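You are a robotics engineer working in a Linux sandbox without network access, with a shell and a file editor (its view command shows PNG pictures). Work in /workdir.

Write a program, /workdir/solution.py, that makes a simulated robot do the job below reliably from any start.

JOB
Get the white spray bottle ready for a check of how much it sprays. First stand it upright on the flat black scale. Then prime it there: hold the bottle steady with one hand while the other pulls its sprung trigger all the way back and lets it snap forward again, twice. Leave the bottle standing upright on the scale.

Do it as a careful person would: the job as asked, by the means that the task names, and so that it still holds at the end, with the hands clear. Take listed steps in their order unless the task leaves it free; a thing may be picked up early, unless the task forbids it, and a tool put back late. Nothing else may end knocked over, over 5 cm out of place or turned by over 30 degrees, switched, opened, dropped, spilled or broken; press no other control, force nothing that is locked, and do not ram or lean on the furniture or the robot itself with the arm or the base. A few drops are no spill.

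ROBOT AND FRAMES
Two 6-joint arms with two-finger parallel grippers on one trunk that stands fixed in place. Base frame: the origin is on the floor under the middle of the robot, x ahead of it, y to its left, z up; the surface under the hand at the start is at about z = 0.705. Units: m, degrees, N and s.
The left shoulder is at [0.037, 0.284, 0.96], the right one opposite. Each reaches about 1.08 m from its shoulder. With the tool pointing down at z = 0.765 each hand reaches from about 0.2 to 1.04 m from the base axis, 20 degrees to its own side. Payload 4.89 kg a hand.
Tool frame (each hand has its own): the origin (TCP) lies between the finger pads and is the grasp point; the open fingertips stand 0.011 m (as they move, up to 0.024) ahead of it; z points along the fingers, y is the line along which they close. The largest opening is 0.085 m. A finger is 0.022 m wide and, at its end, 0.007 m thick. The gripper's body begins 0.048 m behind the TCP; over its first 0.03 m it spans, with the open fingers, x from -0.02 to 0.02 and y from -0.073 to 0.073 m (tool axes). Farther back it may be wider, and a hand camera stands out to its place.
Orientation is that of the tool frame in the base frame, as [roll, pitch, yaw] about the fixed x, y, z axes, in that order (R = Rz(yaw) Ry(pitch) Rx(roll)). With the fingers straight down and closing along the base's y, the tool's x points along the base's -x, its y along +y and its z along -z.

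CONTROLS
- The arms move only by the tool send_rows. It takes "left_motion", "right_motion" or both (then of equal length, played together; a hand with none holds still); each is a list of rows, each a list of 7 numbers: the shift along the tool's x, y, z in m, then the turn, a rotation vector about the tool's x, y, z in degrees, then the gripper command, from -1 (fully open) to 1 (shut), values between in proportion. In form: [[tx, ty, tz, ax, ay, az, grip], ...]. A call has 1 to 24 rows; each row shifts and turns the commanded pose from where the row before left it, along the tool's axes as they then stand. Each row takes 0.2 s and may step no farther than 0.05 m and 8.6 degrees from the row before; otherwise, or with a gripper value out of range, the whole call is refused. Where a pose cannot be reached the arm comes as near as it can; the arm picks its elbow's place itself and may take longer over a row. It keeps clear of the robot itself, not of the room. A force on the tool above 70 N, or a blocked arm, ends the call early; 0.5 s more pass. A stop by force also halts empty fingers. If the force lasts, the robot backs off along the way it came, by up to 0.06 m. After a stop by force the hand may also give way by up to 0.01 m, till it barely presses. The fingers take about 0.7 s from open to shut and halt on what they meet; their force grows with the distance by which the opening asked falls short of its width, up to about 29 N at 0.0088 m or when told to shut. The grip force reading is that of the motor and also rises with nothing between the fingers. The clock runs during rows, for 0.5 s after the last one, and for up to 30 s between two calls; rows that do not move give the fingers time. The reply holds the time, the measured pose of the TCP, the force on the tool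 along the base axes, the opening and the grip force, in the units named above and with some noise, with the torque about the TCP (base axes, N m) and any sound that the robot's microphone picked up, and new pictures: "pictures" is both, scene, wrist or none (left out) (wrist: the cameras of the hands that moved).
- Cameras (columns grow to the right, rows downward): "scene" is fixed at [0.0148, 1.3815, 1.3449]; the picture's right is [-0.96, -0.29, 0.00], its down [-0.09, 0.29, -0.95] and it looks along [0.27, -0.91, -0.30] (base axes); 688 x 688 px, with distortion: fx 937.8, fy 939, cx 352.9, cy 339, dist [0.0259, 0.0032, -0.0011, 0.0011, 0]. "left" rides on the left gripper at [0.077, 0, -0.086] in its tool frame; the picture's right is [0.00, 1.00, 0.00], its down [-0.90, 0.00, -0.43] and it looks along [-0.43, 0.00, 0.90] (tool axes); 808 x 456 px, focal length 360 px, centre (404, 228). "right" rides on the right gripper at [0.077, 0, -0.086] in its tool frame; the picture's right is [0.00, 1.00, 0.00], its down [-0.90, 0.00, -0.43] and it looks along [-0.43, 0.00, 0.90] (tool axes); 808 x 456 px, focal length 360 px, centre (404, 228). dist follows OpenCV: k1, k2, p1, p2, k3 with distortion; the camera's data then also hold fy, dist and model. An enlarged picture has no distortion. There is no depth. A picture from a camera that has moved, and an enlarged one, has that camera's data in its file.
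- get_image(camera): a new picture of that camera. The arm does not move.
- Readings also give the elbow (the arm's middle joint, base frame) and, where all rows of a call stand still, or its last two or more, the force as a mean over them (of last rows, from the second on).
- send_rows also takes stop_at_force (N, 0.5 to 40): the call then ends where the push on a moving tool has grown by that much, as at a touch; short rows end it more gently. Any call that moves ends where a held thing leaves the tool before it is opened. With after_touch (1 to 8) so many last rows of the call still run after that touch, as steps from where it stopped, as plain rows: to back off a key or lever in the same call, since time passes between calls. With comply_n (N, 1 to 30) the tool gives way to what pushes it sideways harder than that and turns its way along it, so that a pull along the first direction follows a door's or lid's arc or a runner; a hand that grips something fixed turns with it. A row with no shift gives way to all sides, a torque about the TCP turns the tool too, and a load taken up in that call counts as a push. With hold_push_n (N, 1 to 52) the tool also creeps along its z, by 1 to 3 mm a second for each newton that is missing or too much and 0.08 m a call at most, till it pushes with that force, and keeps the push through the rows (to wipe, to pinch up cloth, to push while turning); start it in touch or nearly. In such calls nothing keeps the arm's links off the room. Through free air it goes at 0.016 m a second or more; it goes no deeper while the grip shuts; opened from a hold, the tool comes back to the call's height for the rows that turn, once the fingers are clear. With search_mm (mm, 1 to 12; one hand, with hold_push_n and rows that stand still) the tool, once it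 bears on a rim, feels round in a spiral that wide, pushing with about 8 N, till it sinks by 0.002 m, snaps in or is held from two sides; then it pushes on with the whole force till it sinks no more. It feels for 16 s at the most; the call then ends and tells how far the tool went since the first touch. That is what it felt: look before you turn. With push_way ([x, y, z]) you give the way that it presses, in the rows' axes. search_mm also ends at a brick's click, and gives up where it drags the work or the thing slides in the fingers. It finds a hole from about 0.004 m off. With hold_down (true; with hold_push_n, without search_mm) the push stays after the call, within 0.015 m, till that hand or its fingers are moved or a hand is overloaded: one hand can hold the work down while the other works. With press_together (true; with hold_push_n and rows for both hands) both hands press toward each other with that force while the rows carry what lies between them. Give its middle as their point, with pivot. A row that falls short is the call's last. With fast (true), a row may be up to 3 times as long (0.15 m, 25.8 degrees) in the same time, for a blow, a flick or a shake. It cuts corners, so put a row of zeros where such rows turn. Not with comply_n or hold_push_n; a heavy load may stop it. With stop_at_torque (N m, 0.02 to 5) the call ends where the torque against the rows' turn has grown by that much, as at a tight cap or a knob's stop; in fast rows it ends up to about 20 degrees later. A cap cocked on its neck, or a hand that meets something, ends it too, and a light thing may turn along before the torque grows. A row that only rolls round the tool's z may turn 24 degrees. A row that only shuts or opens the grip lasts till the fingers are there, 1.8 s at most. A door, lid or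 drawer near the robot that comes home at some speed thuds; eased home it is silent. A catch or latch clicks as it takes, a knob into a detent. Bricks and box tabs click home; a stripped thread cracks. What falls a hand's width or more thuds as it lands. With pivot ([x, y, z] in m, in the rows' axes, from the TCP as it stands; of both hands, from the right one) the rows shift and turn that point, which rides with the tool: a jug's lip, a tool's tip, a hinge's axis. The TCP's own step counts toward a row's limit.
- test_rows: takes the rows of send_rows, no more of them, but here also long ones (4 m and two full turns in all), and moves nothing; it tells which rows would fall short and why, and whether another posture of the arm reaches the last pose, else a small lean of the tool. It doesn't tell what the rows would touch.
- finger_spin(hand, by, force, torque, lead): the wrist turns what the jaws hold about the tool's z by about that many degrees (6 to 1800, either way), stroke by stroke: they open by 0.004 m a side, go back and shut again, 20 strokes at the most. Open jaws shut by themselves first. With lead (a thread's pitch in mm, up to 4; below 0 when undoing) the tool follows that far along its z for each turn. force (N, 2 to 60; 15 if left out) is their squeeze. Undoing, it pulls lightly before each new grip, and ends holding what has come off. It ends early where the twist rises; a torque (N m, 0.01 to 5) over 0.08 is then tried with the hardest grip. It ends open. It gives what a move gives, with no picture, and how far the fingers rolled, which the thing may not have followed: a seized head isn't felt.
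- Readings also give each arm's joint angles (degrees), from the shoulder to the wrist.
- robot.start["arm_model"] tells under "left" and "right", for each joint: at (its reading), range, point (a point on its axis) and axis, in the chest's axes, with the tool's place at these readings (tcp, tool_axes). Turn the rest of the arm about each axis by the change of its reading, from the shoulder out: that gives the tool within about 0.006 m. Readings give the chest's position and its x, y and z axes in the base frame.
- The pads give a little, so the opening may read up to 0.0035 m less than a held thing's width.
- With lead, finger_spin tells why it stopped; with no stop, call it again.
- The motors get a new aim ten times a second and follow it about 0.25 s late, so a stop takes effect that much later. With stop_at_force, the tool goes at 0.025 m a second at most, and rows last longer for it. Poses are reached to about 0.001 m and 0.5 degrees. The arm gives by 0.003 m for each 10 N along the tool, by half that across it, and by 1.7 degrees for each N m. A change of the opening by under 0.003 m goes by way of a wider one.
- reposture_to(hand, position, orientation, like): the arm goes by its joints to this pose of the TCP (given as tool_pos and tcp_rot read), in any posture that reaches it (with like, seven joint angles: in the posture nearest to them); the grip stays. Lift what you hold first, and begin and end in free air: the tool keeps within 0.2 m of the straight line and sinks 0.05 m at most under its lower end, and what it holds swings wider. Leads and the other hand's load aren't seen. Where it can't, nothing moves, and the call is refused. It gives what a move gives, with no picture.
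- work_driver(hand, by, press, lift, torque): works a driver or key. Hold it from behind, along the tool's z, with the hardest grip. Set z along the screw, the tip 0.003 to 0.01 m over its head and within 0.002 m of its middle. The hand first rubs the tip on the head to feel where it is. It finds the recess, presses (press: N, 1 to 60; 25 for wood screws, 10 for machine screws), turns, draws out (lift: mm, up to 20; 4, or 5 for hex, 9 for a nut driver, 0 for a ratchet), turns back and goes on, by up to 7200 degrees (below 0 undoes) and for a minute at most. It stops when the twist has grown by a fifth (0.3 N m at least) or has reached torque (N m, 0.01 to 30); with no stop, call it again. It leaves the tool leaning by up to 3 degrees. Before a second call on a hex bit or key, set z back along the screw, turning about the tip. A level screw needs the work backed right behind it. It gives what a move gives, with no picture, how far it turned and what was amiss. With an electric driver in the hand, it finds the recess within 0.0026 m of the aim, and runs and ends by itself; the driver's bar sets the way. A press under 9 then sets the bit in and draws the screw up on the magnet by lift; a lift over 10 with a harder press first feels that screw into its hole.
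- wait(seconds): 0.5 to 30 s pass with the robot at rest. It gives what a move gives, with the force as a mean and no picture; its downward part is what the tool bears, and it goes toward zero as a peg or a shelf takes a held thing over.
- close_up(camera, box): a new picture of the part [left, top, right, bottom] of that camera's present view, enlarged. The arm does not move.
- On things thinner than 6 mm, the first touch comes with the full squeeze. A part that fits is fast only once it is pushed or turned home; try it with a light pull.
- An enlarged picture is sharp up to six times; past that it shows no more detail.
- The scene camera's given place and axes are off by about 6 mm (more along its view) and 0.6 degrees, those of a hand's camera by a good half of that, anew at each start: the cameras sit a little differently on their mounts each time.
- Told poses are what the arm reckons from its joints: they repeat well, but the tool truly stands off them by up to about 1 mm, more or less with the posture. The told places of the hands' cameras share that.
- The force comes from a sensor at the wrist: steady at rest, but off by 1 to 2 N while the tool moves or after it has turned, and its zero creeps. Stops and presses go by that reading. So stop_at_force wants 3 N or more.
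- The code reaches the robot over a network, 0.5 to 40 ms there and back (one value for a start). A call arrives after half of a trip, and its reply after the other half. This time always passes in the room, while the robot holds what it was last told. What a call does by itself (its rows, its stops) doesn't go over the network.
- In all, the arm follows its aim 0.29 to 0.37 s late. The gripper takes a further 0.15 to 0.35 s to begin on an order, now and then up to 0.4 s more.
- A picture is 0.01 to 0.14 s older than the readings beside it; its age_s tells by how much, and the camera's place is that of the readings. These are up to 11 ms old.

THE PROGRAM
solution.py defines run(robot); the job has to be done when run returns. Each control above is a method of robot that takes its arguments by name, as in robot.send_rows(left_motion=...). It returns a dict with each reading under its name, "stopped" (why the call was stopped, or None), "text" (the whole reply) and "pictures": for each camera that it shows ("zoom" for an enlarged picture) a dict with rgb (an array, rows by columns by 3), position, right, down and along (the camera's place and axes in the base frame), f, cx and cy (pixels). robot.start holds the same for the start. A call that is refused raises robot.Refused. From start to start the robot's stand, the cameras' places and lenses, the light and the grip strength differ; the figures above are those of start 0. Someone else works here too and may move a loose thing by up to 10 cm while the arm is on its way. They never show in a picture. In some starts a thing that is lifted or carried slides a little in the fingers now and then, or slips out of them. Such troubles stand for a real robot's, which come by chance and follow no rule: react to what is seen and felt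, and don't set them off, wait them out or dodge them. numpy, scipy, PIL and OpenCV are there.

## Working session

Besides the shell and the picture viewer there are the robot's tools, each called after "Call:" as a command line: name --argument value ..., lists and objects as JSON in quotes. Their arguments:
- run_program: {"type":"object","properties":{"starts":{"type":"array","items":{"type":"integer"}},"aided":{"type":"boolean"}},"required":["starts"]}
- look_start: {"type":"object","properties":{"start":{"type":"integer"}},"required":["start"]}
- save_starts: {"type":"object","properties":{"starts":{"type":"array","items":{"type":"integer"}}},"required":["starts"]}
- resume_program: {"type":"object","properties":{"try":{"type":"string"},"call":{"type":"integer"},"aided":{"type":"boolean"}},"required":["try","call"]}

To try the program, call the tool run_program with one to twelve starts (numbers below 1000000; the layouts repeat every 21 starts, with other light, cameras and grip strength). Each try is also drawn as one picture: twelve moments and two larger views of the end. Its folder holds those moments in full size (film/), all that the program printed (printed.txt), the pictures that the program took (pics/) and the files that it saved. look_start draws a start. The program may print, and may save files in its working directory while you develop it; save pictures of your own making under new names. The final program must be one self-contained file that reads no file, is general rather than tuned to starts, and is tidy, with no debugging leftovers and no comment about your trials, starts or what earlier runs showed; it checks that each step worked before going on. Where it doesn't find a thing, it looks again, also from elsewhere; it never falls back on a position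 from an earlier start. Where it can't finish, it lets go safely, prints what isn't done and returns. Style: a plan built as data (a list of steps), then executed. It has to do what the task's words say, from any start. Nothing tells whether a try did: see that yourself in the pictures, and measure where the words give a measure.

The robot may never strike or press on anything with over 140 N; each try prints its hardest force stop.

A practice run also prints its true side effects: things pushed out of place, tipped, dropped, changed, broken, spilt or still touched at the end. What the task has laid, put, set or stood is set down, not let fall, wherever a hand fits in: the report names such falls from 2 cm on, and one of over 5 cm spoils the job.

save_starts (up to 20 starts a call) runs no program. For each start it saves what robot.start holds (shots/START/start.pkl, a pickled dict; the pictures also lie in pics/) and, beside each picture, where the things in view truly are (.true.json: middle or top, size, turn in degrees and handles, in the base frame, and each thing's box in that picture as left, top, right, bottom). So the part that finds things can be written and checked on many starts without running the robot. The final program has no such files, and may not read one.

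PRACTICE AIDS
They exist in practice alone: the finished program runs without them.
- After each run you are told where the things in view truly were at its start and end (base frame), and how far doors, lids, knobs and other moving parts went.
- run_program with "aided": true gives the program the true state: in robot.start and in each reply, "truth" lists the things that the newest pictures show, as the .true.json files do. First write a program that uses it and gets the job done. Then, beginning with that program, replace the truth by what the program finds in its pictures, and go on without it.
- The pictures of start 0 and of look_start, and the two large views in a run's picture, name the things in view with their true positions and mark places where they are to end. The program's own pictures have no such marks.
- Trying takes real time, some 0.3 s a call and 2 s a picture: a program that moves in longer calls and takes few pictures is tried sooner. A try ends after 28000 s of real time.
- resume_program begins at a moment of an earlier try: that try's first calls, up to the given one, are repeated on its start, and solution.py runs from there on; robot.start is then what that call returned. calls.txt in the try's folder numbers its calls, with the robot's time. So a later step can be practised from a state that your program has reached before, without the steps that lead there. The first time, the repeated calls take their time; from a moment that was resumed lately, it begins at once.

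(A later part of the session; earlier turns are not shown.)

View /workdir/pics/m0.png

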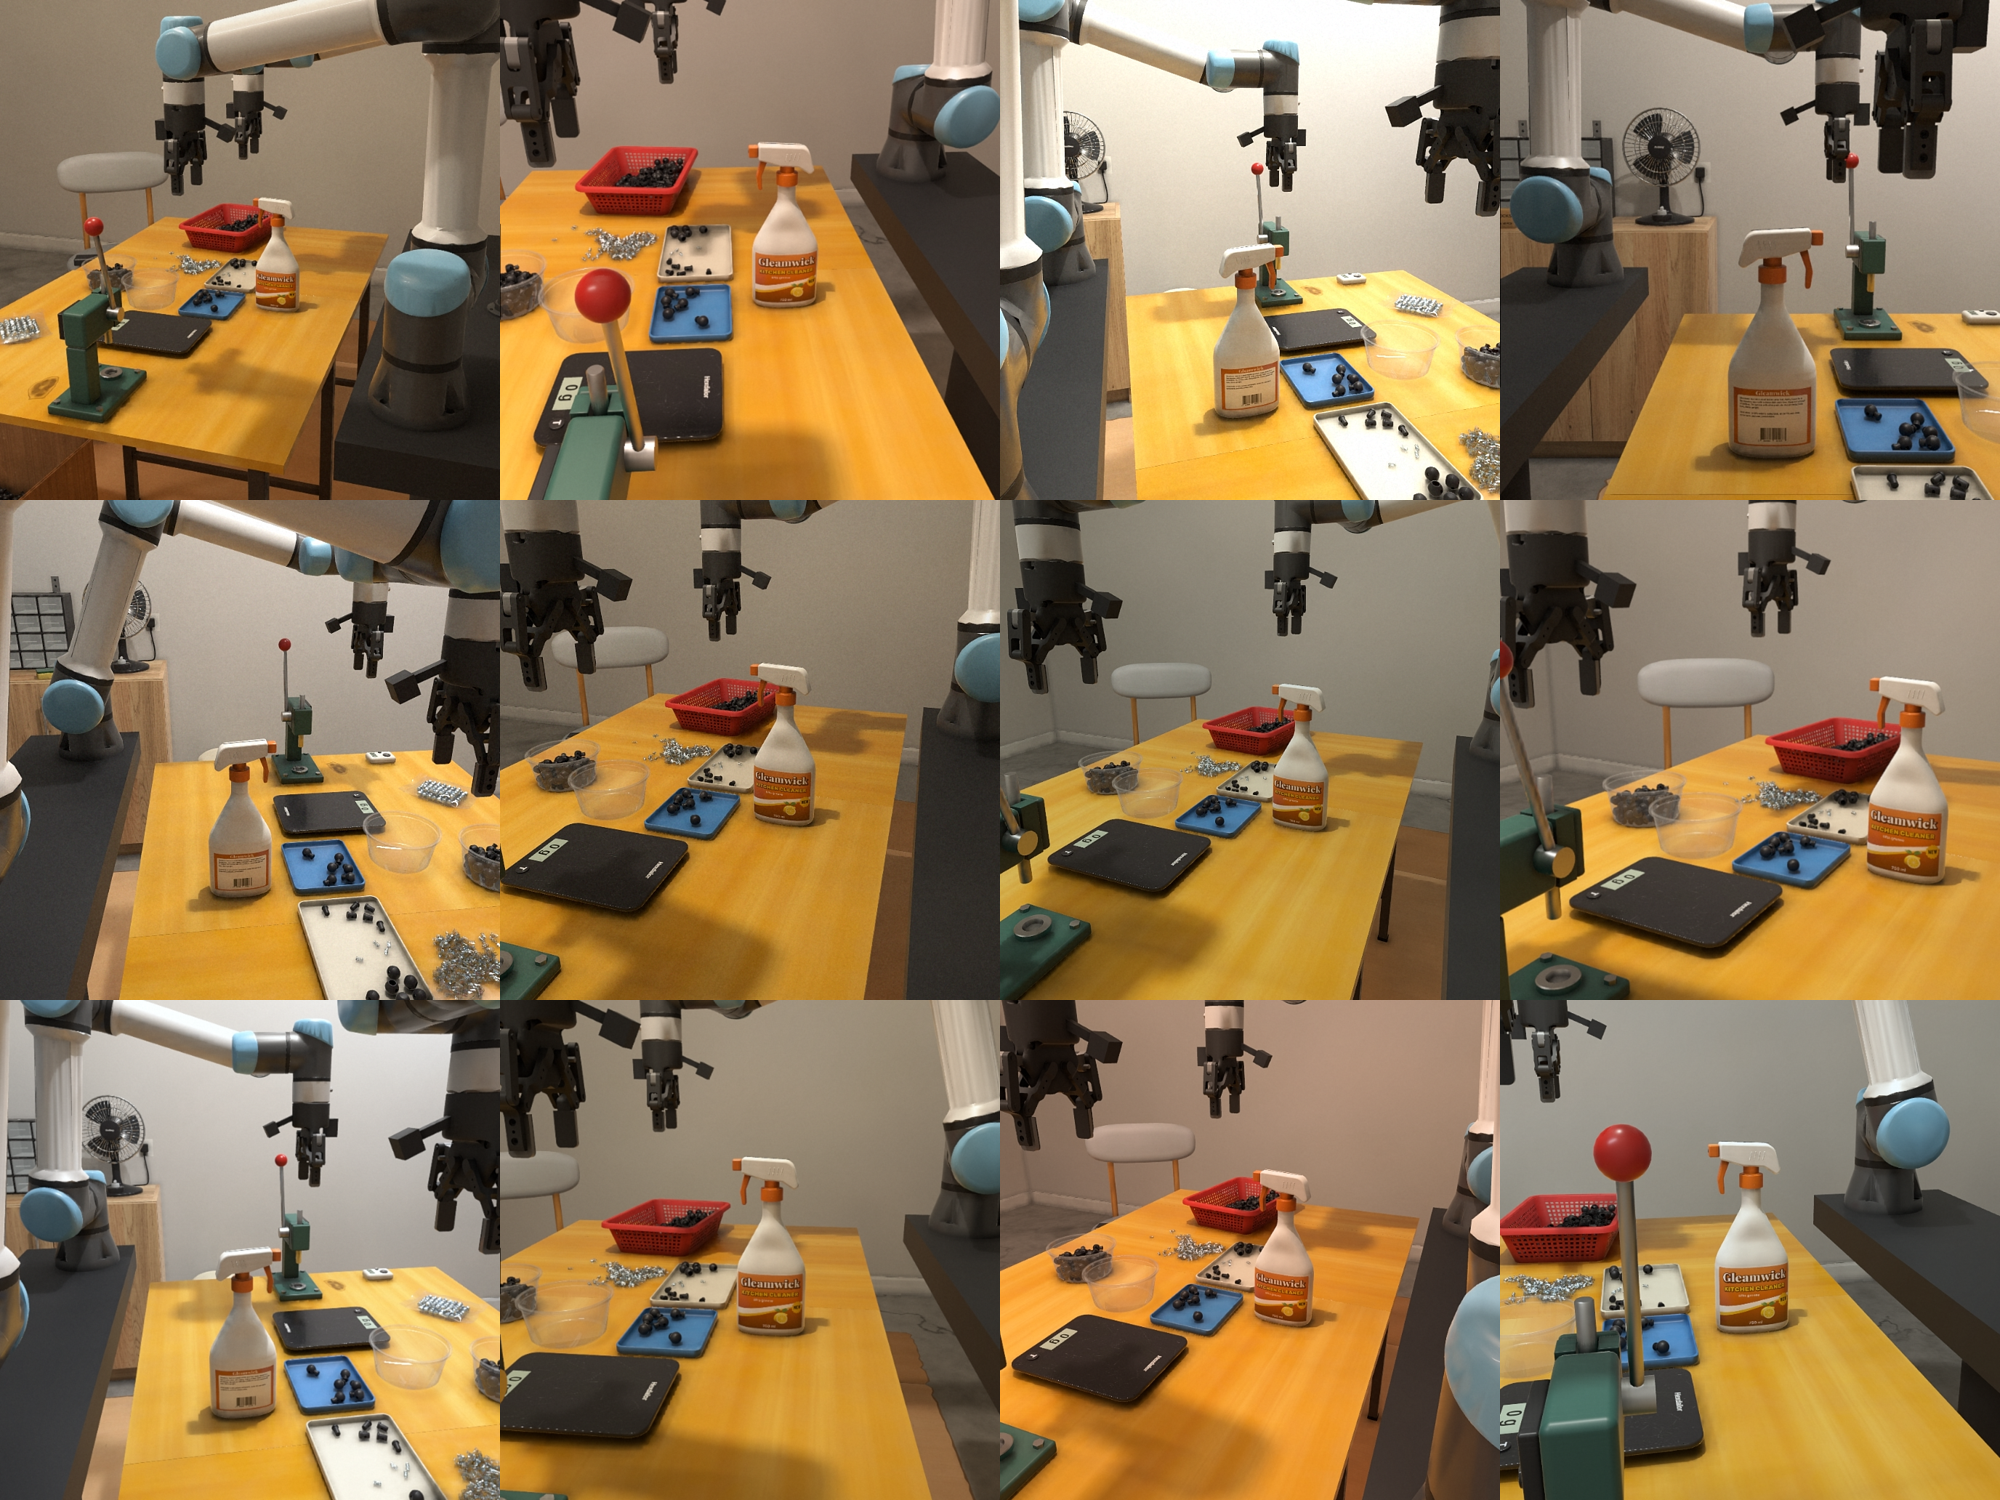

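```bash
cd /workdir && python3 -c "
import json,pickle
for i in (23,):
  seen=set()
  for c in ['scene','left','right']:
    for t in json.load(open(f'shots/{i}/pics/000_{c}.true.json'))['things']:
        if t['name'] not in seen and 'lock' not in t['name']:
            seen.add(t['name']); print(t)
for i in range(24):
    s=pickle.load(open(f'shots/{i}/start.pkl','rb'))
    print(i,s['left_tool_pos'],s['right_tool_pos'],s['left_tcp_rot'],[ (c,p['f'],p['rgb'].shape[:2],p.get('model')) for c,p in s['pictures'].items()])
from PIL import Image
a=Image.open('shots/3/pics/000_scene.png').crop((280,290,480,650)).resize((600,1080),Image.LANCZOS)
b=Image.open('shots/11/pics/000_scene.png').crop((260,180,430,486)).resize((600,1080),Image.LANCZOS)
c=Image.open('shots/7/pics/000_scene.png').crop((470,230,640,536)).resize((600,1080),Image.LANCZOS)
W=Image.new('RGB',(1800,1080));W.paste(a,(0,0));W.paste(b,(600,0));W.paste(c,(1200,0));W.save('pics/b.png')
"
```

```text
{'name': 'spray bottle', 'centre': [0.383, -0.1, 0.84], 'size': [0.111, 0.058, 0.27], 'yaw': 180.0, 'tilt': 0, 'foot_top_z': [0.705, 0.975], 'box': [396, 251, 464, 417]}
{'name': 'kitchen scale pan', 'top': [0.577, 0.135, 0.723], 'size': [0.146, 0.14], 'yaw': 90.0}
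{'name': 'spray bottle trigger', 'centre': [0.419, -0.1, 0.93], 'handles': [[0.426, -0.1, 0.925]], 'moves': 'turns', 'axis': [0.0, 1.0, 0.0], 'pivot': [0.415, -0.1, 0.953], 'now': -0.0, 'shut_open': [0.0, 20.0], 'box': [405, 269, 416, 297]}
{'name': 'press ram', 'centre': [0.58, 0.35, 0.86], 'moves': 'slides', 'axis': [0.0, 0.0, -1.0], 'now': -0.0, 'shut_open': [0.0, 0.048], 'box': [165, 415, 194, 533]}
{'name': 'press lever', 'centre': [0.547, 0.399, 0.947], 'handles': [[0.547, 0.423, 1.039]], 'moves': 'turns', 'axis': [1.0, 0.0, 0.0], 'pivot': [0.547, 0.377, 0.865], 'now': -0.0, 'shut_open': [0.0, 110.0], 'box': [125, 329, 215, 510]}
{'name': 'press counter reset key', 'centre': [0.615, 0.442, 0.855], 'handles': [[0.616, 0.442, 0.855]], 'moves': 'slides', 'axis': [-1.0, 0.0, 0.0], 'now': -0.0, 'shut_open': [0.0, 0.002]}
{'name': 'kitchen scale tare button', 'centre': [0.681, 0.19, 0.724], 'handles': [[0.681, 0.19, 0.726]], 'moves': 'slides', 'axis': [0.0, 0.0, -1.0], 'now': -0.0, 'shut_open': [0.0, 0.002]}
{'name': 'tally count key', 'centre': [0.844, 0.427, 0.726], 'handles': [[0.844, 0.427, 0.728]], 'moves': 'slides', 'axis': [0.0, 0.0, -1.0], 'now': -0.0, 'shut_open': [0.0, 0.002]}
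{'name': 'tally reset key', 'centre': [0.832, 0.449, 0.726], 'handles': [[0.832, 0.449, 0.728]], 'moves': 'slides', 'axis': [0.0, 0.0, -1.0], 'now': -0.0, 'shut_open': [0.0, 0.002]}
{'name': 'tally counter', 'centre': [0.83, 0.435, 0.715], 'size': [0.05, 0.075, 0.02], 'yaw': 90.0, 'tilt': 0, 'foot_top_z': [0.705, 0.725]}
{'name': 'kitchen scale', 'centre': [0.595, 0.135, 0.714], 'size': [0.17, 0.22, 0.018], 'yaw': 90.0, 'tilt': 0, 'foot_top_z': [0.705, 0.723], 'box': [197, 421, 342, 515]}
{'name': 'bag of springs', 'centre': [0.896, 0.202, 0.717], 'corners': [[0.794, 0.221, 0.723], [0.904, 0.098, 0.723], [0.999, 0.183, 0.722], [0.888, 0.306, 0.723]], 'top_z': 0.73, 'box': [-1, 421, 96, 504]}
0 [0.5207, 0.2066, 1.0691] [0.548, -0.2497, 1.0541] [-180.0, 0.0, -180.0] [('scene', 937.8, (688, 688), 'radial'), ('right', 359.9, (456, 808), None), ('left', 359.9, (456, 808), None)]
1 [0.6288, 0.2409, 1.0679] [0.5617, -0.201, 1.0545] [180.0, 0.0, 180.0] [('scene', 774.1, (688, 688), 'radial'), ('right', 359.9, (456, 808), None), ('left', 359.9, (456, 808), None)]
2 [0.5541, 0.2598, 1.0189] [0.5875, -0.2993, 1.0643] [180.0, 0.0, 180.0] [('scene', 672.0, (688, 688), 'radial'), ('right', 359.9, (456, 808), None), ('left', 359.9, (456, 808), None)]
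3 [0.5467, 0.2612, 1.0191] [0.5285, -0.3077, 1.0562] [-180.0, 0.0, -180.0] [('scene', 832.0, (688, 688), 'radial'), ('right', 359.9, (456, 808), None), ('left', 359.9, (456, 808), None)]
4 [0.7086, 0.3297, 1.0033] [0.6136, -0.2843, 1.0144] [179.9, 0.2, 179.8] [('scene', 694.0, (688, 688), 'radial'), ('right', 359.9, (456, 808), None), ('left', 359.9, (456, 808), None)]
5 [0.5802, 0.1754, 1.0077] [0.565, -0.3024, 0.9906] [-180.0, 0.0, -179.9] [('scene', 702.3, (688, 688), 'radial'), ('right', 359.9, (456, 808), None), ('left', 359.9, (456, 808), None)]
6 [0.6792, 0.2042, 1.0091] [0.5242, -0.2909, 1.0613] [180.0, 0.0, -180.0] [('scene', 642.7, (688, 688), 'radial'), ('right', 359.9, (456, 808), None), ('left', 359.9, (456, 808), None)]
7 [0.6426, 0.3136, 0.9882] [0.6557, -0.1766, 1.0255] [179.9, 0.0, 179.9] [('scene', 937.8, (688, 688), 'radial'), ('right', 359.9, (456, 808), None), ('left', 359.9, (456, 808), None)]
8 [0.5619, 0.2106, 1.0285] [0.6129, -0.2861, 1.0424] [180.0, 0.0, -180.0] [('scene', 666.5, (688, 688), 'radial'), ('right', 359.9, (456, 808), None), ('left', 359.9, (456, 808), None)]
9 [0.6254, 0.1889, 1.0207] [0.662, -0.3689, 1.0053] [-180.0, -0.1, -180.0] [('scene', 758.1, (688, 688), 'radial'), ('right', 359.9, (456, 808), None), ('left', 359.9, (456, 808), None)]
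10 [0.5838, 0.2269, 1.0614] [0.5832, -0.2479, 1.043] [-180.0, 0.0, 180.0] [('scene', 680.1, (688, 688), 'radial'), ('right', 359.9, (456, 808), None), ('left', 359.9, (456, 808), None)]
11 [0.6379, 0.283, 1.0792] [0.6635, -0.3679, 1.0269] [-180.0, 0.0, -179.9] [('scene', 927.3, (688, 688), 'radial'), ('right', 359.9, (456, 808), None), ('left', 359.9, (456, 808), None)]
12 [0.5262, 0.1936, 1.0378] [0.6626, -0.2827, 1.0635] [-180.0, 0.0, -180.0] [('scene', 801.8, (688, 688), 'radial'), ('right', 359.9, (456, 808), None), ('left', 359.9, (456, 808), None)]
13 [0.6718, 0.349, 1.0863] [0.6284, -0.2859, 1.0171] [-180.0, 0.0, 180.0] [('scene', 719.0, (688, 688), 'radial'), ('right', 359.9, (456, 808), None), ('left', 359.9, (456, 808), None)]
14 [0.5572, 0.2676, 1.0793] [0.4895, -0.273, 1.0702] [-180.0, 0.0, -180.0] [('scene', 832.8, (688, 688), 'radial'), ('right', 359.9, (456, 808), None), ('left', 359.9, (456, 808), None)]
15 [0.6071, 0.251, 1.0127] [0.6355, -0.3229, 1.0946] [-180.0, 0.0, -179.9] [('scene', 803.6, (688, 688), 'radial'), ('right', 359.9, (456, 808), None), ('left', 359.9, (456, 808), None)]
16 [0.5541, 0.2718, 1.0542] [0.5235, -0.2001, 1.0402] [-180.0, 0.0, -180.0] [('scene', 759.6, (688, 688), 'radial'), ('right', 359.9, (456, 808), None), ('left', 359.9, (456, 808), None)]
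17 [0.522, 0.2057, 1.0849] [0.6354, -0.3333, 1.0324] [179.9, 0.1, 179.9] [('scene', 751.6, (688, 688), 'radial'), ('right', 359.9, (456, 808), None), ('left', 359.9, (456, 808), None)]
18 [0.517, 0.2169, 1.0594] [0.5742, -0.2728, 1.0789] [180.0, 0.0, -180.0] [('scene', 753.7, (688, 688), 'radial'), ('right', 359.9, (456, 808), None), ('left', 359.9, (456, 808), None)]
19 [0.5425, 0.1407, 1.0932] [0.5974, -0.3544, 1.0187] [-180.0, 0.0, -180.0] [('scene', 685.0, (688, 688), 'radial'), ('right', 359.9, (456, 808), None), ('left', 359.9, (456, 808), None)]
20 [0.5431, 0.1398, 1.0506] [0.5181, -0.2151, 1.061] [180.0, 0.0, -180.0] [('scene', 937.8, (688, 688), 'radial'), ('right', 359.9, (456, 808), None), ('left', 359.9, (456, 808), None)]
21 [0.6202, 0.2953, 1.0806] [0.6208, -0.3244, 0.9913] [180.0, 0.0, -179.9] [('scene', 937.8, (688, 688), 'radial'), ('right', 359.9, (456, 808), None), ('left', 359.9, (456, 808), None)]
22 [0.6609, 0.3695, 1.0732] [0.6411, -0.172, 1.0464] [179.8, 0.1, 179.7] [('scene', 736.9, (688, 688), 'radial'), ('right', 359.9, (456, 808), None), ('left', 359.9, (456, 808), None)]
23 [0.717, 0.2901, 0.9958] [0.5217, -0.205, 1.0826] [-180.0, 0.0, 180.0] [('scene', 609.0, (688, 688), 'radial'), ('right', 359.9, (456, 808), None), ('left', 359.9, (456, 808), None)]
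```

View /workdir/pics/b.png

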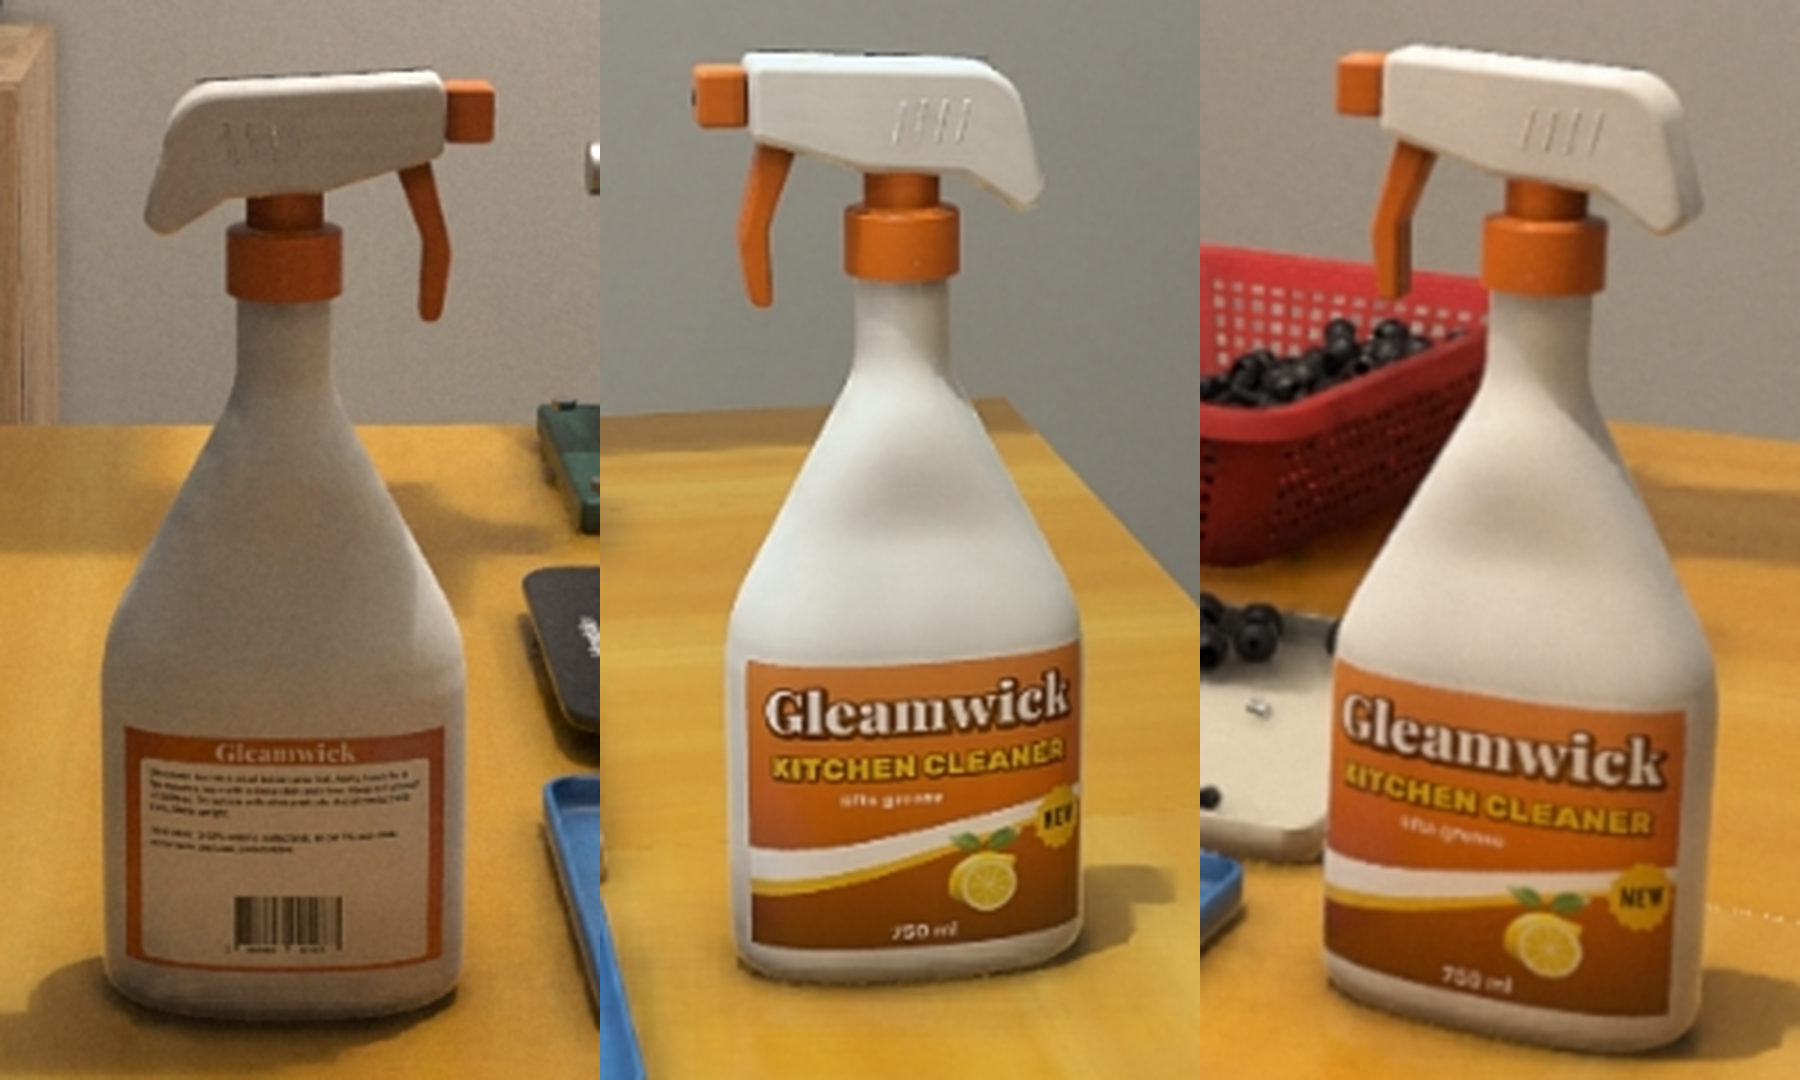

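```bash
cd /workdir && mkdir -p dev && cat > dev/base.py <<'E'
import numpy as np, pickle
from scipy.spatial.transform import Rotation as Rot

def frame(az, dip):
    """tool z at azimuth az, dip below horizontal; camera on the low/near side"""
    a, d = np.radians(az), np.radians(dip)
    z = np.array([np.cos(a)*np.cos(d), np.sin(a)*np.cos(d), -np.sin(d)])
    y = np.array([-np.sin(a), np.cos(a), 0.0])
    return np.column_stack([np.cross(y, z), y, z])

class Rig:
    def __init__(s, robot):
        s.r = robot; s.last = robot.start; s.grip = {h: 1.0 if s.last[h+'_opening']<0.06 else -1.0 for h in ('left','right')}
        s.n=0
    def pose(s, h):
        return np.array(s.last[h+'_tool_pos']), Rot.from_euler('xyz', s.last[h+'_tcp_rot'], degrees=True).as_matrix()
    def rows(s, h, p, R, step=0.04, turn=8.0, n=None):
        p0, R0 = s.pose(h)
        if R is None: R = R0
        rv = Rot.from_matrix(R0.T@R).as_rotvec()
        n = n or max(1, int(np.ceil(max(np.linalg.norm(p-p0)/step, np.degrees(np.linalg.norm(rv))/turn))))
        out = []
        for i in range(n):
            Ri = R0@Rot.from_rotvec(rv*i/n).as_matrix()
            out.append([*(Ri.T@(p-p0)/n), *np.degrees(rv/n), s.grip[h]])
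        return [[float(v) for v in r] for r in out]
    def send(s, h, rows, **k):
        s.last = s.r.send_rows(**{h+'_motion': rows}, **k)
        s.show(h)
        return s.last
    def show(s,h):
        L = s.last
        extra=[l for l in L['text'].split('\n') if not l.startswith(('left_','right_','chest','time'))]
        print(L['time'], h, L[h+'_tool_pos'], L[h+'_tcp_rot'], 'F', L[h+'_contact_force'], 'T', L[h+'_wrist_torque'], 'op', L[h+'_opening'], L[h+'_gripper_force'], L[h+'_joint angles'], L['stopped'], [e[:200] for e in extra])
    def move(s, h, p, R=None, step=0.04, turn=8.0, pictures=None, **k):
        rows = s.rows(h, np.array(p, float), R, step, turn)
        while rows:
            kk=dict(k)
            if len(rows)<=24 and pictures: kk['pictures']=pictures
            s.send(h, rows[:24], **kk); rows = rows[24:]
            if s.last['stopped']: break
        return s.last
    def set_grip(s, h, g, **k):
        s.grip[h] = g
        return s.send(h, [[0,0,0,0,0,0,g]]*2, **k)
    def snap(s, cam, name):
        r = s.r.get_image(camera=cam)
        pickle.dump(r, open(f'{name}.pkl','wb'))
        for t in r.get('truth',[]):
            if 'spray' in t['name']: print('   ',name, {k:v for k,v in t.items() if k in('name','centre','yaw','tilt','now','pivot')})
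        return r
def thing(r, name):
    for t in r['truth']:
        if t['name'] == name: return t
E
cat > dev/e1.py <<'E'
def run(robot):
    g = Rig(robot)
    print(type(robot.start['truth']), str(robot.start['truth'])[:300])
    b = thing(robot.start, 'spray bottle'); pan = np.array(thing(robot.start, 'kitchen scale pan')['top'])
    B = np.array([b['centre'][0]-0.003, b['centre'][1], 0.705])
    g.move('right', B+[0.0,-0.25,0.30], frame(60, 45))
    g.snap('right','r0')
    g.move('right', B+[-0.03,-0.12,0.26], frame(70, 25))
    g.snap('right','r1')
    g.move('right', B+[-0.03,-0.17,0.20], frame(70, 25))
    g.snap('right','r2')
    g.move('right', B+[0.0,-0.28,0.28], frame(60, 40))
    g.move('left', B+[0,0,0.42], frame(0, 90))
    g.snap('left','l0')
    g.move('left', B+[0,0,0.32], frame(0, 90))
    g.snap('left','l1')
    g.move('left', B+[0,0,0.258], frame(0, 90), step=0.02)
    g.snap('left','l2'); g.snap('right','r3')
    g.set_grip('left', 1.0)
    g.snap('left','l3'); g.snap('right','r4')
    g.move('left', B+[0,0,0.258+0.03], step=0.008)
    g.send('left', [[0,0,0,0,0,0,1]]*3)
    g.snap('right','r5')
    g.move('left', [B[0], pan[1], B[2]+0.258+0.03], step=0.02)
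    g.move('left', [pan[0], pan[1], B[2]+0.258+0.03], frame(-35,90), step=0.02)
    g.send('left', [[0,0,0,0,0,0,1]]*3)
    g.snap('scene','s0')
    g.move('left', pan+[0,0,0.25], step=0.002, stop_at_force=6)
    g.send('left', [[0,0,0,0,0,0,1]]*3)
    g.snap('left','l4')
    a=np.radians(-35); u=np.array([np.cos(a),np.sin(a),0]); v=np.array([-u[1],u[0],0])
    g.grip['right']=1.0
    R=frame(55,10)
    P=pan+0.072*u+[0,0,0.212]
    g.move('right', P-0.12*v, R)
    g.snap('right','r6')
    g.move('right', P-0.05*v, R)
    g.snap('right','r7')
    g.move('right', P, R, step=0.01)
    g.snap('right','r8'); g.snap('scene','s1')
E
cat dev/base.py dev/e1.py > solution.py
```

```text
(no output)
```

Call:
run_program --starts '[9]' --aided true

```text
start 9: the program ran to its end; ended at 34 s after 34 calls; force stops 0; side effects: spray is still touched; picture: runs/003_start9/film.png
truly, at the start (base frame, m): spray bottle middle [0.433, -0.1, 0.84], turned -180.0 degrees; kitchen scale pan top [0.627, 0.135, 0.723], turned 90.0 degrees; spray bottle trigger middle [0.469, -0.1, 0.93], turned to -0.0 degrees (shut 0.0, open 20.0); press lever middle [0.597, 0.399, 0.947], turned to -0.0 degrees (shut 0.0, open 110.0); press ram middle [0.63, 0.35, 0.86], slid to -0.0 (shut 0.0, open 0.048); lock barrel middle [0.632, -0.369, 0.717], turned -155.0 degrees; lock barrel middle [0.63, -0.346, 0.717], turned 43.0 degrees; lock barrel middle [0.609, -0.371, 0.716], turned -9.0 degrees; lock barrel middle [0.614, -0.328, 0.717], turned -152.0 degrees; lock barrel middle [0.603, -0.35, 0.716], turned 108.0 degrees; lock barrel middle [0.572, -0.364, 0.717], turned -129.0 degrees; kitchen scale middle [0.645, 0.135, 0.714], turned 90.0 degrees; kitchen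 scale tare button middle [0.731, 0.19, 0.724], slid to -0.0 (shut 0.0, open 0.002); white parts tray middle [0.582, -0.275, 0.712], turned 90.0 degrees; lock plunger middle [0.632, -0.234, 0.714], turned 177.0 degrees; lock plunger middle [0.619, -0.212, 0.714], turned -112.0 degrees
truly, at the end (base frame, m): spray bottle middle [0.629, 0.134, 0.858], turned 145.0 degrees; kitchen scale pan top [0.627, 0.135, 0.723], turned 90.0 degrees; spray bottle trigger middle [0.659, 0.113, 0.948], turned to -0.0 degrees (shut 0.0, open 20.0); kitchen scale middle [0.645, 0.135, 0.714], turned 90.0 degrees; kitchen scale tare button middle [0.731, 0.19, 0.724], slid to -0.0 (shut 0.0, open 0.002); empty clear tub middle [0.738, -0.045, 0.738], turned 90.0 degrees; cord lock middle [0.62, -0.048, 0.718], turned -20.0 degrees; press lever middle [0.597, 0.399, 0.947], turned to -0.0 degrees (shut 0.0, open 110.0); cord lock middle [0.564, -0.024, 0.718], turned 40.0 degrees; cord lock button middle [0.616, -0.059, 0.715], slid to -0.0 (shut 0.0, open 0.004); cord lock button middle [0.572, -0.033, 0.715], slid to -0.0 (shut 0.0, open 0.004); cord lock button middle [0.625, -0.075, 0.715], slid to -0.0 (shut 0.0, open 0.004); cord lock button middle [0.607, -0.07, 0.715], slid to -0.0 (shut 0.0, open 0.004); cord lock middle [0.626, -0.087, 0.718], turned -175.0 degrees; cord lock middle [0.598, -0.078, 0.718], turned 130.0 degrees; blue sample tray middle [0.582, -0.06, 0.712], turned 90.0 degrees
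truly, parts that move: spray bottle trigger turns from 0 (shut) to 20 (open) degrees: -0 at the start, -0 to -0 on the way, -0 at the end; press lever turns from 0 (shut) to 110 (open) degrees: -0 at the start, -0 to -0 on the way, -0 at the end; press ram slides from 0 (shut) to 48 (open) mm: -0 at the start, -0 to -0 on the way, -0 at the end; kitchen scale tare button slides from 0 (shut) to 2 (open) mm: -0 at the start, -0 to -0 on the way, -0 at the end; cord lock button slides from 0 (shut) to 4 (open) mm: -0 at the start, -0 to -0 on the way, -0 at the end
[0.6272, 0.1347, 0.9813] [-179.7, 0.0, 144.9] F [0.6, -0.6, -5.0] T [0.09, 0.16, 0.01] op 0.0239 31.9 [14.4, 21.0, 0.0, 88.9, 109.8, 89.7, -20.7] stopped in row 10 (left hand): the force on the tool changed by as much as was asked; the commanded pose now lies on the row's line, as far along as the tool got ["left joints allow a turn about the tool's z of: [150.0, -190.0]", "stopped in row 10 (left hand): the force on the tool changed by as much as was asked; the commanded pose now lies on the row's line, as far along as the tool got"]
27.4 left [0.6273, 0.1347, 0.9813] [-179.7, 0.0, 144.9] F [-0.1, -0.1, -5.9] T [0.0, 0.08, 0.01] op 0.0239 31.8 [14.4, 21.0, 0.0, 88.9, 109.8, 89.7, -20.7] None ["left joints allow a turn about the tool's z of: [150.0, -190.0]"]
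    l4 {'name': 'spray bottle', 'centre': [0.629, 0.134, 0.858], 'yaw': 145.0, 'tilt': 0}
    l4 {'name': 'spray bottle trigger', 'centre': [0.659, 0.113, 0.948], 'pivot': [0.656, 0.115, 0.971], 'now': -0.0}
31.1 right [0.6172, -0.0058, 0.9346] [179.7, 79.9, -125.1] F [-0.8, -1.7, 1.1] T [-0.14, 0.13, 0.14] op 0.0 26.0 [11.0, 46.6, 0.0, 115.2, 237.9, 46.7, -9.6] None ["right joints allow a turn about the tool's z of: [180.0, -160.0]"]
    r6 {'name': 'spray bottle', 'centre': [0.629, 0.134, 0.858], 'yaw': 145.0, 'tilt': 0}
    r6 {'name': 'spray bottle trigger', 'centre': [0.659, 0.112, 0.948], 'pivot': [0.656, 0.115, 0.971], 'now': -0.0}
32.3 right [0.6576, 0.0528, 0.9355] [179.7, 79.9, -125.5] F [-1.1, -1.8, 0.3] T [-0.04, 0.04, 0.11] op 0.0 25.9 [16.7, 50.1, 0.0, 103.8, 231.3, 52.7, -7.7] None ["right joints allow a turn about the tool's z of: [180.0, -160.0]"]
    r7 {'name': 'spray bottle', 'centre': [0.629, 0.134, 0.858], 'yaw': 145.0, 'tilt': 0}
    r7 {'name': 'spray bottle trigger', 'centre': [0.659, 0.113, 0.948], 'pivot': [0.656, 0.115, 0.971], 'now': -0.0}
34.0 right [0.6855, 0.094, 0.9345] [-178.6, 80.2, -123.8] F [-1.0, -1.9, 0.6] T [-0.08, 0.08, 0.14] op 0.0 25.5 [19.9, 53.6, 0.0, 94.9, 226.6, 55.7, -7.0] None ["right joints allow a turn about the tool's z of: [180.0, -160.0]"]
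    r8 {'name': 'spray bottle', 'centre': [0.629, 0.134, 0.858], 'yaw': 145.0, 'tilt': 0}
    r8 {'name': 'spray bottle trigger', 'centre': [0.659, 0.113, 0.948], 'pivot': [0.656, 0.115, 0.971], 'now': -0.0}
    s1 {'name': 'spray bottle', 'centre': [0.629, 0.134, 0.858], 'yaw': 145.0, 'tilt': 0}
    s1 {'name': 'spray bottle trigger', 'centre': [0.659, 0.113, 0.948], 'pivot': [0.656, 0.115, 0.971], 'now': -0.0}
```

```bash
cd /workdir && ls runs/003_start9 runs/003_start9/pics; cut -c1-230 runs/003_start9/printed.txt | sed 's/\[".*joints allow.*//' | head -42; cat > dev/mont.py <<'E'
import sys,pickle
from PIL import Image
out,cols=sys.argv[1],int(sys.argv[2])
ims=[]
for f in sys.argv[3:]:
    if f.endswith('.pkl'):
        r=pickle.load(open(f,'rb')); ims+= [Image.fromarray(p['rgb']) for p in r['pictures'].values()]
    else: ims.append(Image.open(f))
w=max(i.width for i in ims);h=max(i.height for i in ims)
W=Image.new('RGB',(cols*w,h*((len(ims)+cols-1)//cols)))
for k,i in enumerate(ims): W.paste(i,((k%cols)*w,(k//cols)*h))
if W.width>2000: W=W.resize((2000,int(W.height*2000/W.width)),Image.LANCZOS)
W.save(out)
E
cd runs/003_start9; python3 ../../dev/mont.py ../../pics/a.png 3 r0.pkl r1.pkl r2.pkl l0.pkl l1.pkl l2.pkl l3.pkl r4.pkl l4.pkl r6.pkl r7.pkl r8.pkl
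```

```text
runs/003_start9:
calls.txt
film
film.png
l0.pkl
l1.pkl
l2.pkl
l3.pkl
l4.pkl
pics
printed.txt
r0.pkl
r1.pkl
r2.pkl
r3.pkl
r4.pkl
r5.pkl
r6.pkl
r7.pkl
r8.pkl
s0.pkl
s1.pkl
solution.py

runs/003_start9/pics:
000_left.json
000_left.png
000_right.json
000_right.png
000_scene.json
000_scene.png
002_right.json
002_right.png
004_right.json
004_right.png
007_right.json
007_right.png
010_left.json
010_left.png
013_left.json
013_left.png
015_left.json
015_left.png
016_right.json
016_right.png
018_left.json
018_left.png
019_right.json
019_right.png
023_right.json
023_right.png
028_scene.json
028_scene.png
031_left.json
031_left.png
034_right.json
034_right.png
036_right.json
036_right.png
038_right.json
038_right.png
039_scene.json
039_scene.png
<class 'list'> [{'name': 'spray bottle', 'centre': [0.433, -0.1, 0.84], 'size': [0.111, 0.058, 0.27], 'yaw': -180.0, 'tilt': 0, 'foot_top_z': [0.705, 0.975]}, {'name': 'kitchen scale pan', 'top': [0.627, 0.135, 0.723], 'size': [0.
2.7 right [0.4297, -0.3504, 1.0053] [-179.4, 45.2, -119.9] F [-0.2, -0.6, 0.4] T [0.0, 0.03, 0.1] op 0.0851 0.0 [-42.7, -28.9, 0.0, 139.2, 98.4, 46.0, -107.4] None 
    r0 {'name': 'spray bottle', 'centre': [0.433, -0.1, 0.84], 'yaw': -180.0, 'tilt': 0}
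    r0 {'name': 'spray bottle trigger', 'centre': [0.469, -0.1, 0.93], 'pivot': [0.465, -0.1, 0.953], 'now': -0.0}
4.1 right [0.3986, -0.2202, 0.9651] [178.4, 64.7, -111.2] F [-0.7, -1.6, 0.3] T [0.0, 0.03, 0.09] op 0.0851 0.1 [-31.7, -23.9, 0.0, 151.5, 103.4, 28.0, -116.1] None 
    r1 {'name': 'spray bottle', 'centre': [0.433, -0.1, 0.84], 'yaw': -180.0, 'tilt': 0}
    r1 {'name': 'spray bottle trigger', 'centre': [0.469, -0.1, 0.93], 'pivot': [0.465, -0.1, 0.953], 'now': -0.0}
5.2 right [0.4006, -0.2697, 0.9049] [-179.8, 65.3, -109.5] F [-1.1, -0.7, 0.9] T [-0.11, 0.02, 0.0] op 0.0851 0.2 [-41.5, -11.3, 0.0, 153.1, 102.9, 32.4, -133.8] None 
    r2 {'name': 'spray bottle', 'centre': [0.433, -0.1, 0.84], 'yaw': -180.0, 'tilt': 0}
    r2 {'name': 'spray bottle trigger', 'centre': [0.469, -0.1, 0.93], 'pivot': [0.465, -0.1, 0.953], 'now': -0.0}
6.6 right [0.4291, -0.3798, 0.9854] [-179.4, 49.8, -119.8] F [-1.0, -0.2, 0.1] T [-0.03, -0.04, 0.01] op 0.0851 0.1 [-49.9, -25.0, 0.0, 140.2, 93.8, 43.9, -119.1] None 
9.2 left [0.4304, -0.1004, 1.1245] [179.8, 0.0, -179.9] F [-0.3, -0.2, -0.3] T [0.06, -0.04, 0.0] op 0.0851 0.1 [42.5, 18.3, 0.0, 71.3, 89.4, 90.2, 42.6] None 
    l0 {'name': 'spray bottle', 'centre': [0.433, -0.1, 0.84], 'yaw': -180.0, 'tilt': 0}
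    l0 {'name': 'spray bottle trigger', 'centre': [0.469, -0.1, 0.93], 'pivot': [0.465, -0.1, 0.953], 'now': -0.0}
10.5 left [0.4306, -0.1006, 1.025] [179.9, -0.1, -180.0] F [-0.2, 0.2, 0.0] T [-0.01, -0.04, 0.02] op 0.0851 0.0 [42.5, 19.9, 0.0, 83.8, 103.6, 90.0, 42.5] None 
    l1 {'name': 'spray bottle', 'centre': [0.433, -0.1, 0.84], 'yaw': -180.0, 'tilt': 0}
    l1 {'name': 'spray bottle trigger', 'centre': [0.469, -0.1, 0.93], 'pivot': [0.465, -0.1, 0.953], 'now': -0.0}
12.2 left [0.4302, -0.1006, 0.9627] [-179.7, 0.0, 180.0] F [0.0, 0.2, 0.0] T [-0.02, -0.01, 0.01] op 0.0851 0.1 [42.4, 22.3, 0.0, 90.1, 112.5, 89.8, 42.4] None 
    l2 {'name': 'spray bottle', 'centre': [0.433, -0.1, 0.84], 'yaw': -180.0, 'tilt': 0}
    l2 {'name': 'spray bottle trigger', 'centre': [0.469, -0.1, 0.93], 'pivot': [0.465, -0.1, 0.953], 'now': -0.0}
    r3 {'name': 'spray bottle', 'centre': [0.433, -0.1, 0.84], 'yaw': -180.0, 'tilt': 0}
    r3 {'name': 'spray bottle trigger', 'centre': [0.469, -0.1, 0.93], 'pivot': [0.465, -0.1, 0.953], 'now': -0.0}
14.1 left [0.4304, -0.1, 0.963] [-179.5, 0.1, -180.0] F [0.7, 0.5, 0.6] T [-0.01, -0.03, 0.02] op 0.0239 31.6 [42.3, 22.1, 0.0, 90.3, 112.8, 89.7, 42.3] None 
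    l3 {'name': 'spray bottle', 'centre': [0.432, -0.1, 0.84], 'yaw': -180.0, 'tilt': 0}
    l3 {'name': 'spray bottle trigger', 'centre': [0.469, -0.1, 0.93], 'pivot': [0.465, -0.1, 0.953], 'now': -0.0}
    r4 {'name': 'spray bottle', 'centre': [0.432, -0.1, 0.84], 'yaw': -180.0, 'tilt': 0}
    r4 {'name': 'spray bottle trigger', 'centre': [0.469, -0.1, 0.93], 'pivot': [0.465, -0.1, 0.953], 'now': -0.0}
15.6 left [0.4295, -0.1004, 0.993] [-179.6, 0.0, -180.0] F [-0.4, -0.3, -8.8] T [0.05, -0.07, 0.0] op 0.0239 32.0 [42.4, 20.7, 0.0, 87.6, 108.6, 89.7, 42.4] None 
16.8 left [0.4295, -0.1005, 0.9929] [-179.6, 0.0, -180.0] F [-0.3, -0.1, -8.5] T [0.03, -0.05, 0.0] op 0.0239 31.6 [42.4, 20.7, 0.0, 87.6, 108.6, 89.7, 42.4] None 
    r5 {'name': 'spray bottle', 'centre': [0.432, -0.1, 0.87], 'yaw': -180.0, 'tilt': 0}
    r5 {'name': 'spray bottle trigger', 'centre': [0.468, -0.101, 0.96], 'pivot': [0.464, -0.101, 0.983], 'now': -0.0}
19.8 left [0.43, 0.1352, 0.9929] [-179.9, 0.1, 180.0] F [-0.5, 0.5, -8.0] T [-0.07, -0.1, 0.01] op 0.0239 31.9 [20.8, -2.1, 0.0, 114.6, 112.6, 89.9, 20.9] None 
22.4 left [0.6264, 0.1349, 0.993] [-179.7, 0.1, 144.9] F [1.2, 0.4, -8.1] T [-0.06, 0.13, 0.01] op 0.0239 31.7 [14.4, 20.3, 0.0, 88.1, 108.4, 89.7, -20.7] None 
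23.7 left [0.6266, 0.1349, 0.9933] [-179.7, 0.1, 144.9] F [1.0, 0.4, -8.6] T [-0.05, 0.11, 0.01] op 0.0239 32.2 [14.4, 20.3, 0.0, 88.0, 108.3, 89.7, -20.7] None 
    s0 {'name': 'spray bottle', 'centre': [0.629, 0.134, 0.87], 'yaw': 145.0, 'tilt': 0}
    s0 {'name': 'spray bottle trigger', 'centre': [0.658, 0.113, 0.96], 'pivot': [0.655, 0.115, 0.983], 'now': -0.0}
26.2 left [0.6272, 0.1347, 0.9813] [-179.7, 0.0, 144.9] F [0.6, -0.6, -5.0] T [0.09, 0.16, 0.01] op 0.0239 31.9 [14.4, 21.0, 0.0, 88.9, 109.8, 89.7, -20.7] stopped in row 10 (left hand): the force on the tool changed by as much as
27.4 left [0.6273, 0.1347, 0.9813] [-179.7, 0.0, 144.9] F [-0.1, -0.1, -5.9] T [0.0, 0.08, 0.01] op 0.0239 31.8 [14.4, 21.0, 0.0, 88.9, 109.8, 89.7, -20.7] None 
    l4 {'name': 'spray bottle', 'centre': [0.629, 0.134, 0.858], 'yaw': 145.0, 'tilt': 0}
    l4 {'name': 'spray bottle trigger', 'centre': [0.659, 0.113, 0.948], 'pivot': [0.656, 0.115, 0.971], 'now': -0.0}
31.1 right [0.6172, -0.0058, 0.9346] [179.7, 79.9, -125.1] F [-0.8, -1.7, 1.1] T [-0.14, 0.13, 0.14] op 0.0 26.0 [11.0, 46.6, 0.0, 115.2, 237.9, 46.7, -9.6] None 
    r6 {'name': 'spray bottle', 'centre': [0.629, 0.134, 0.858], 'yaw': 145.0, 'tilt': 0}
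```

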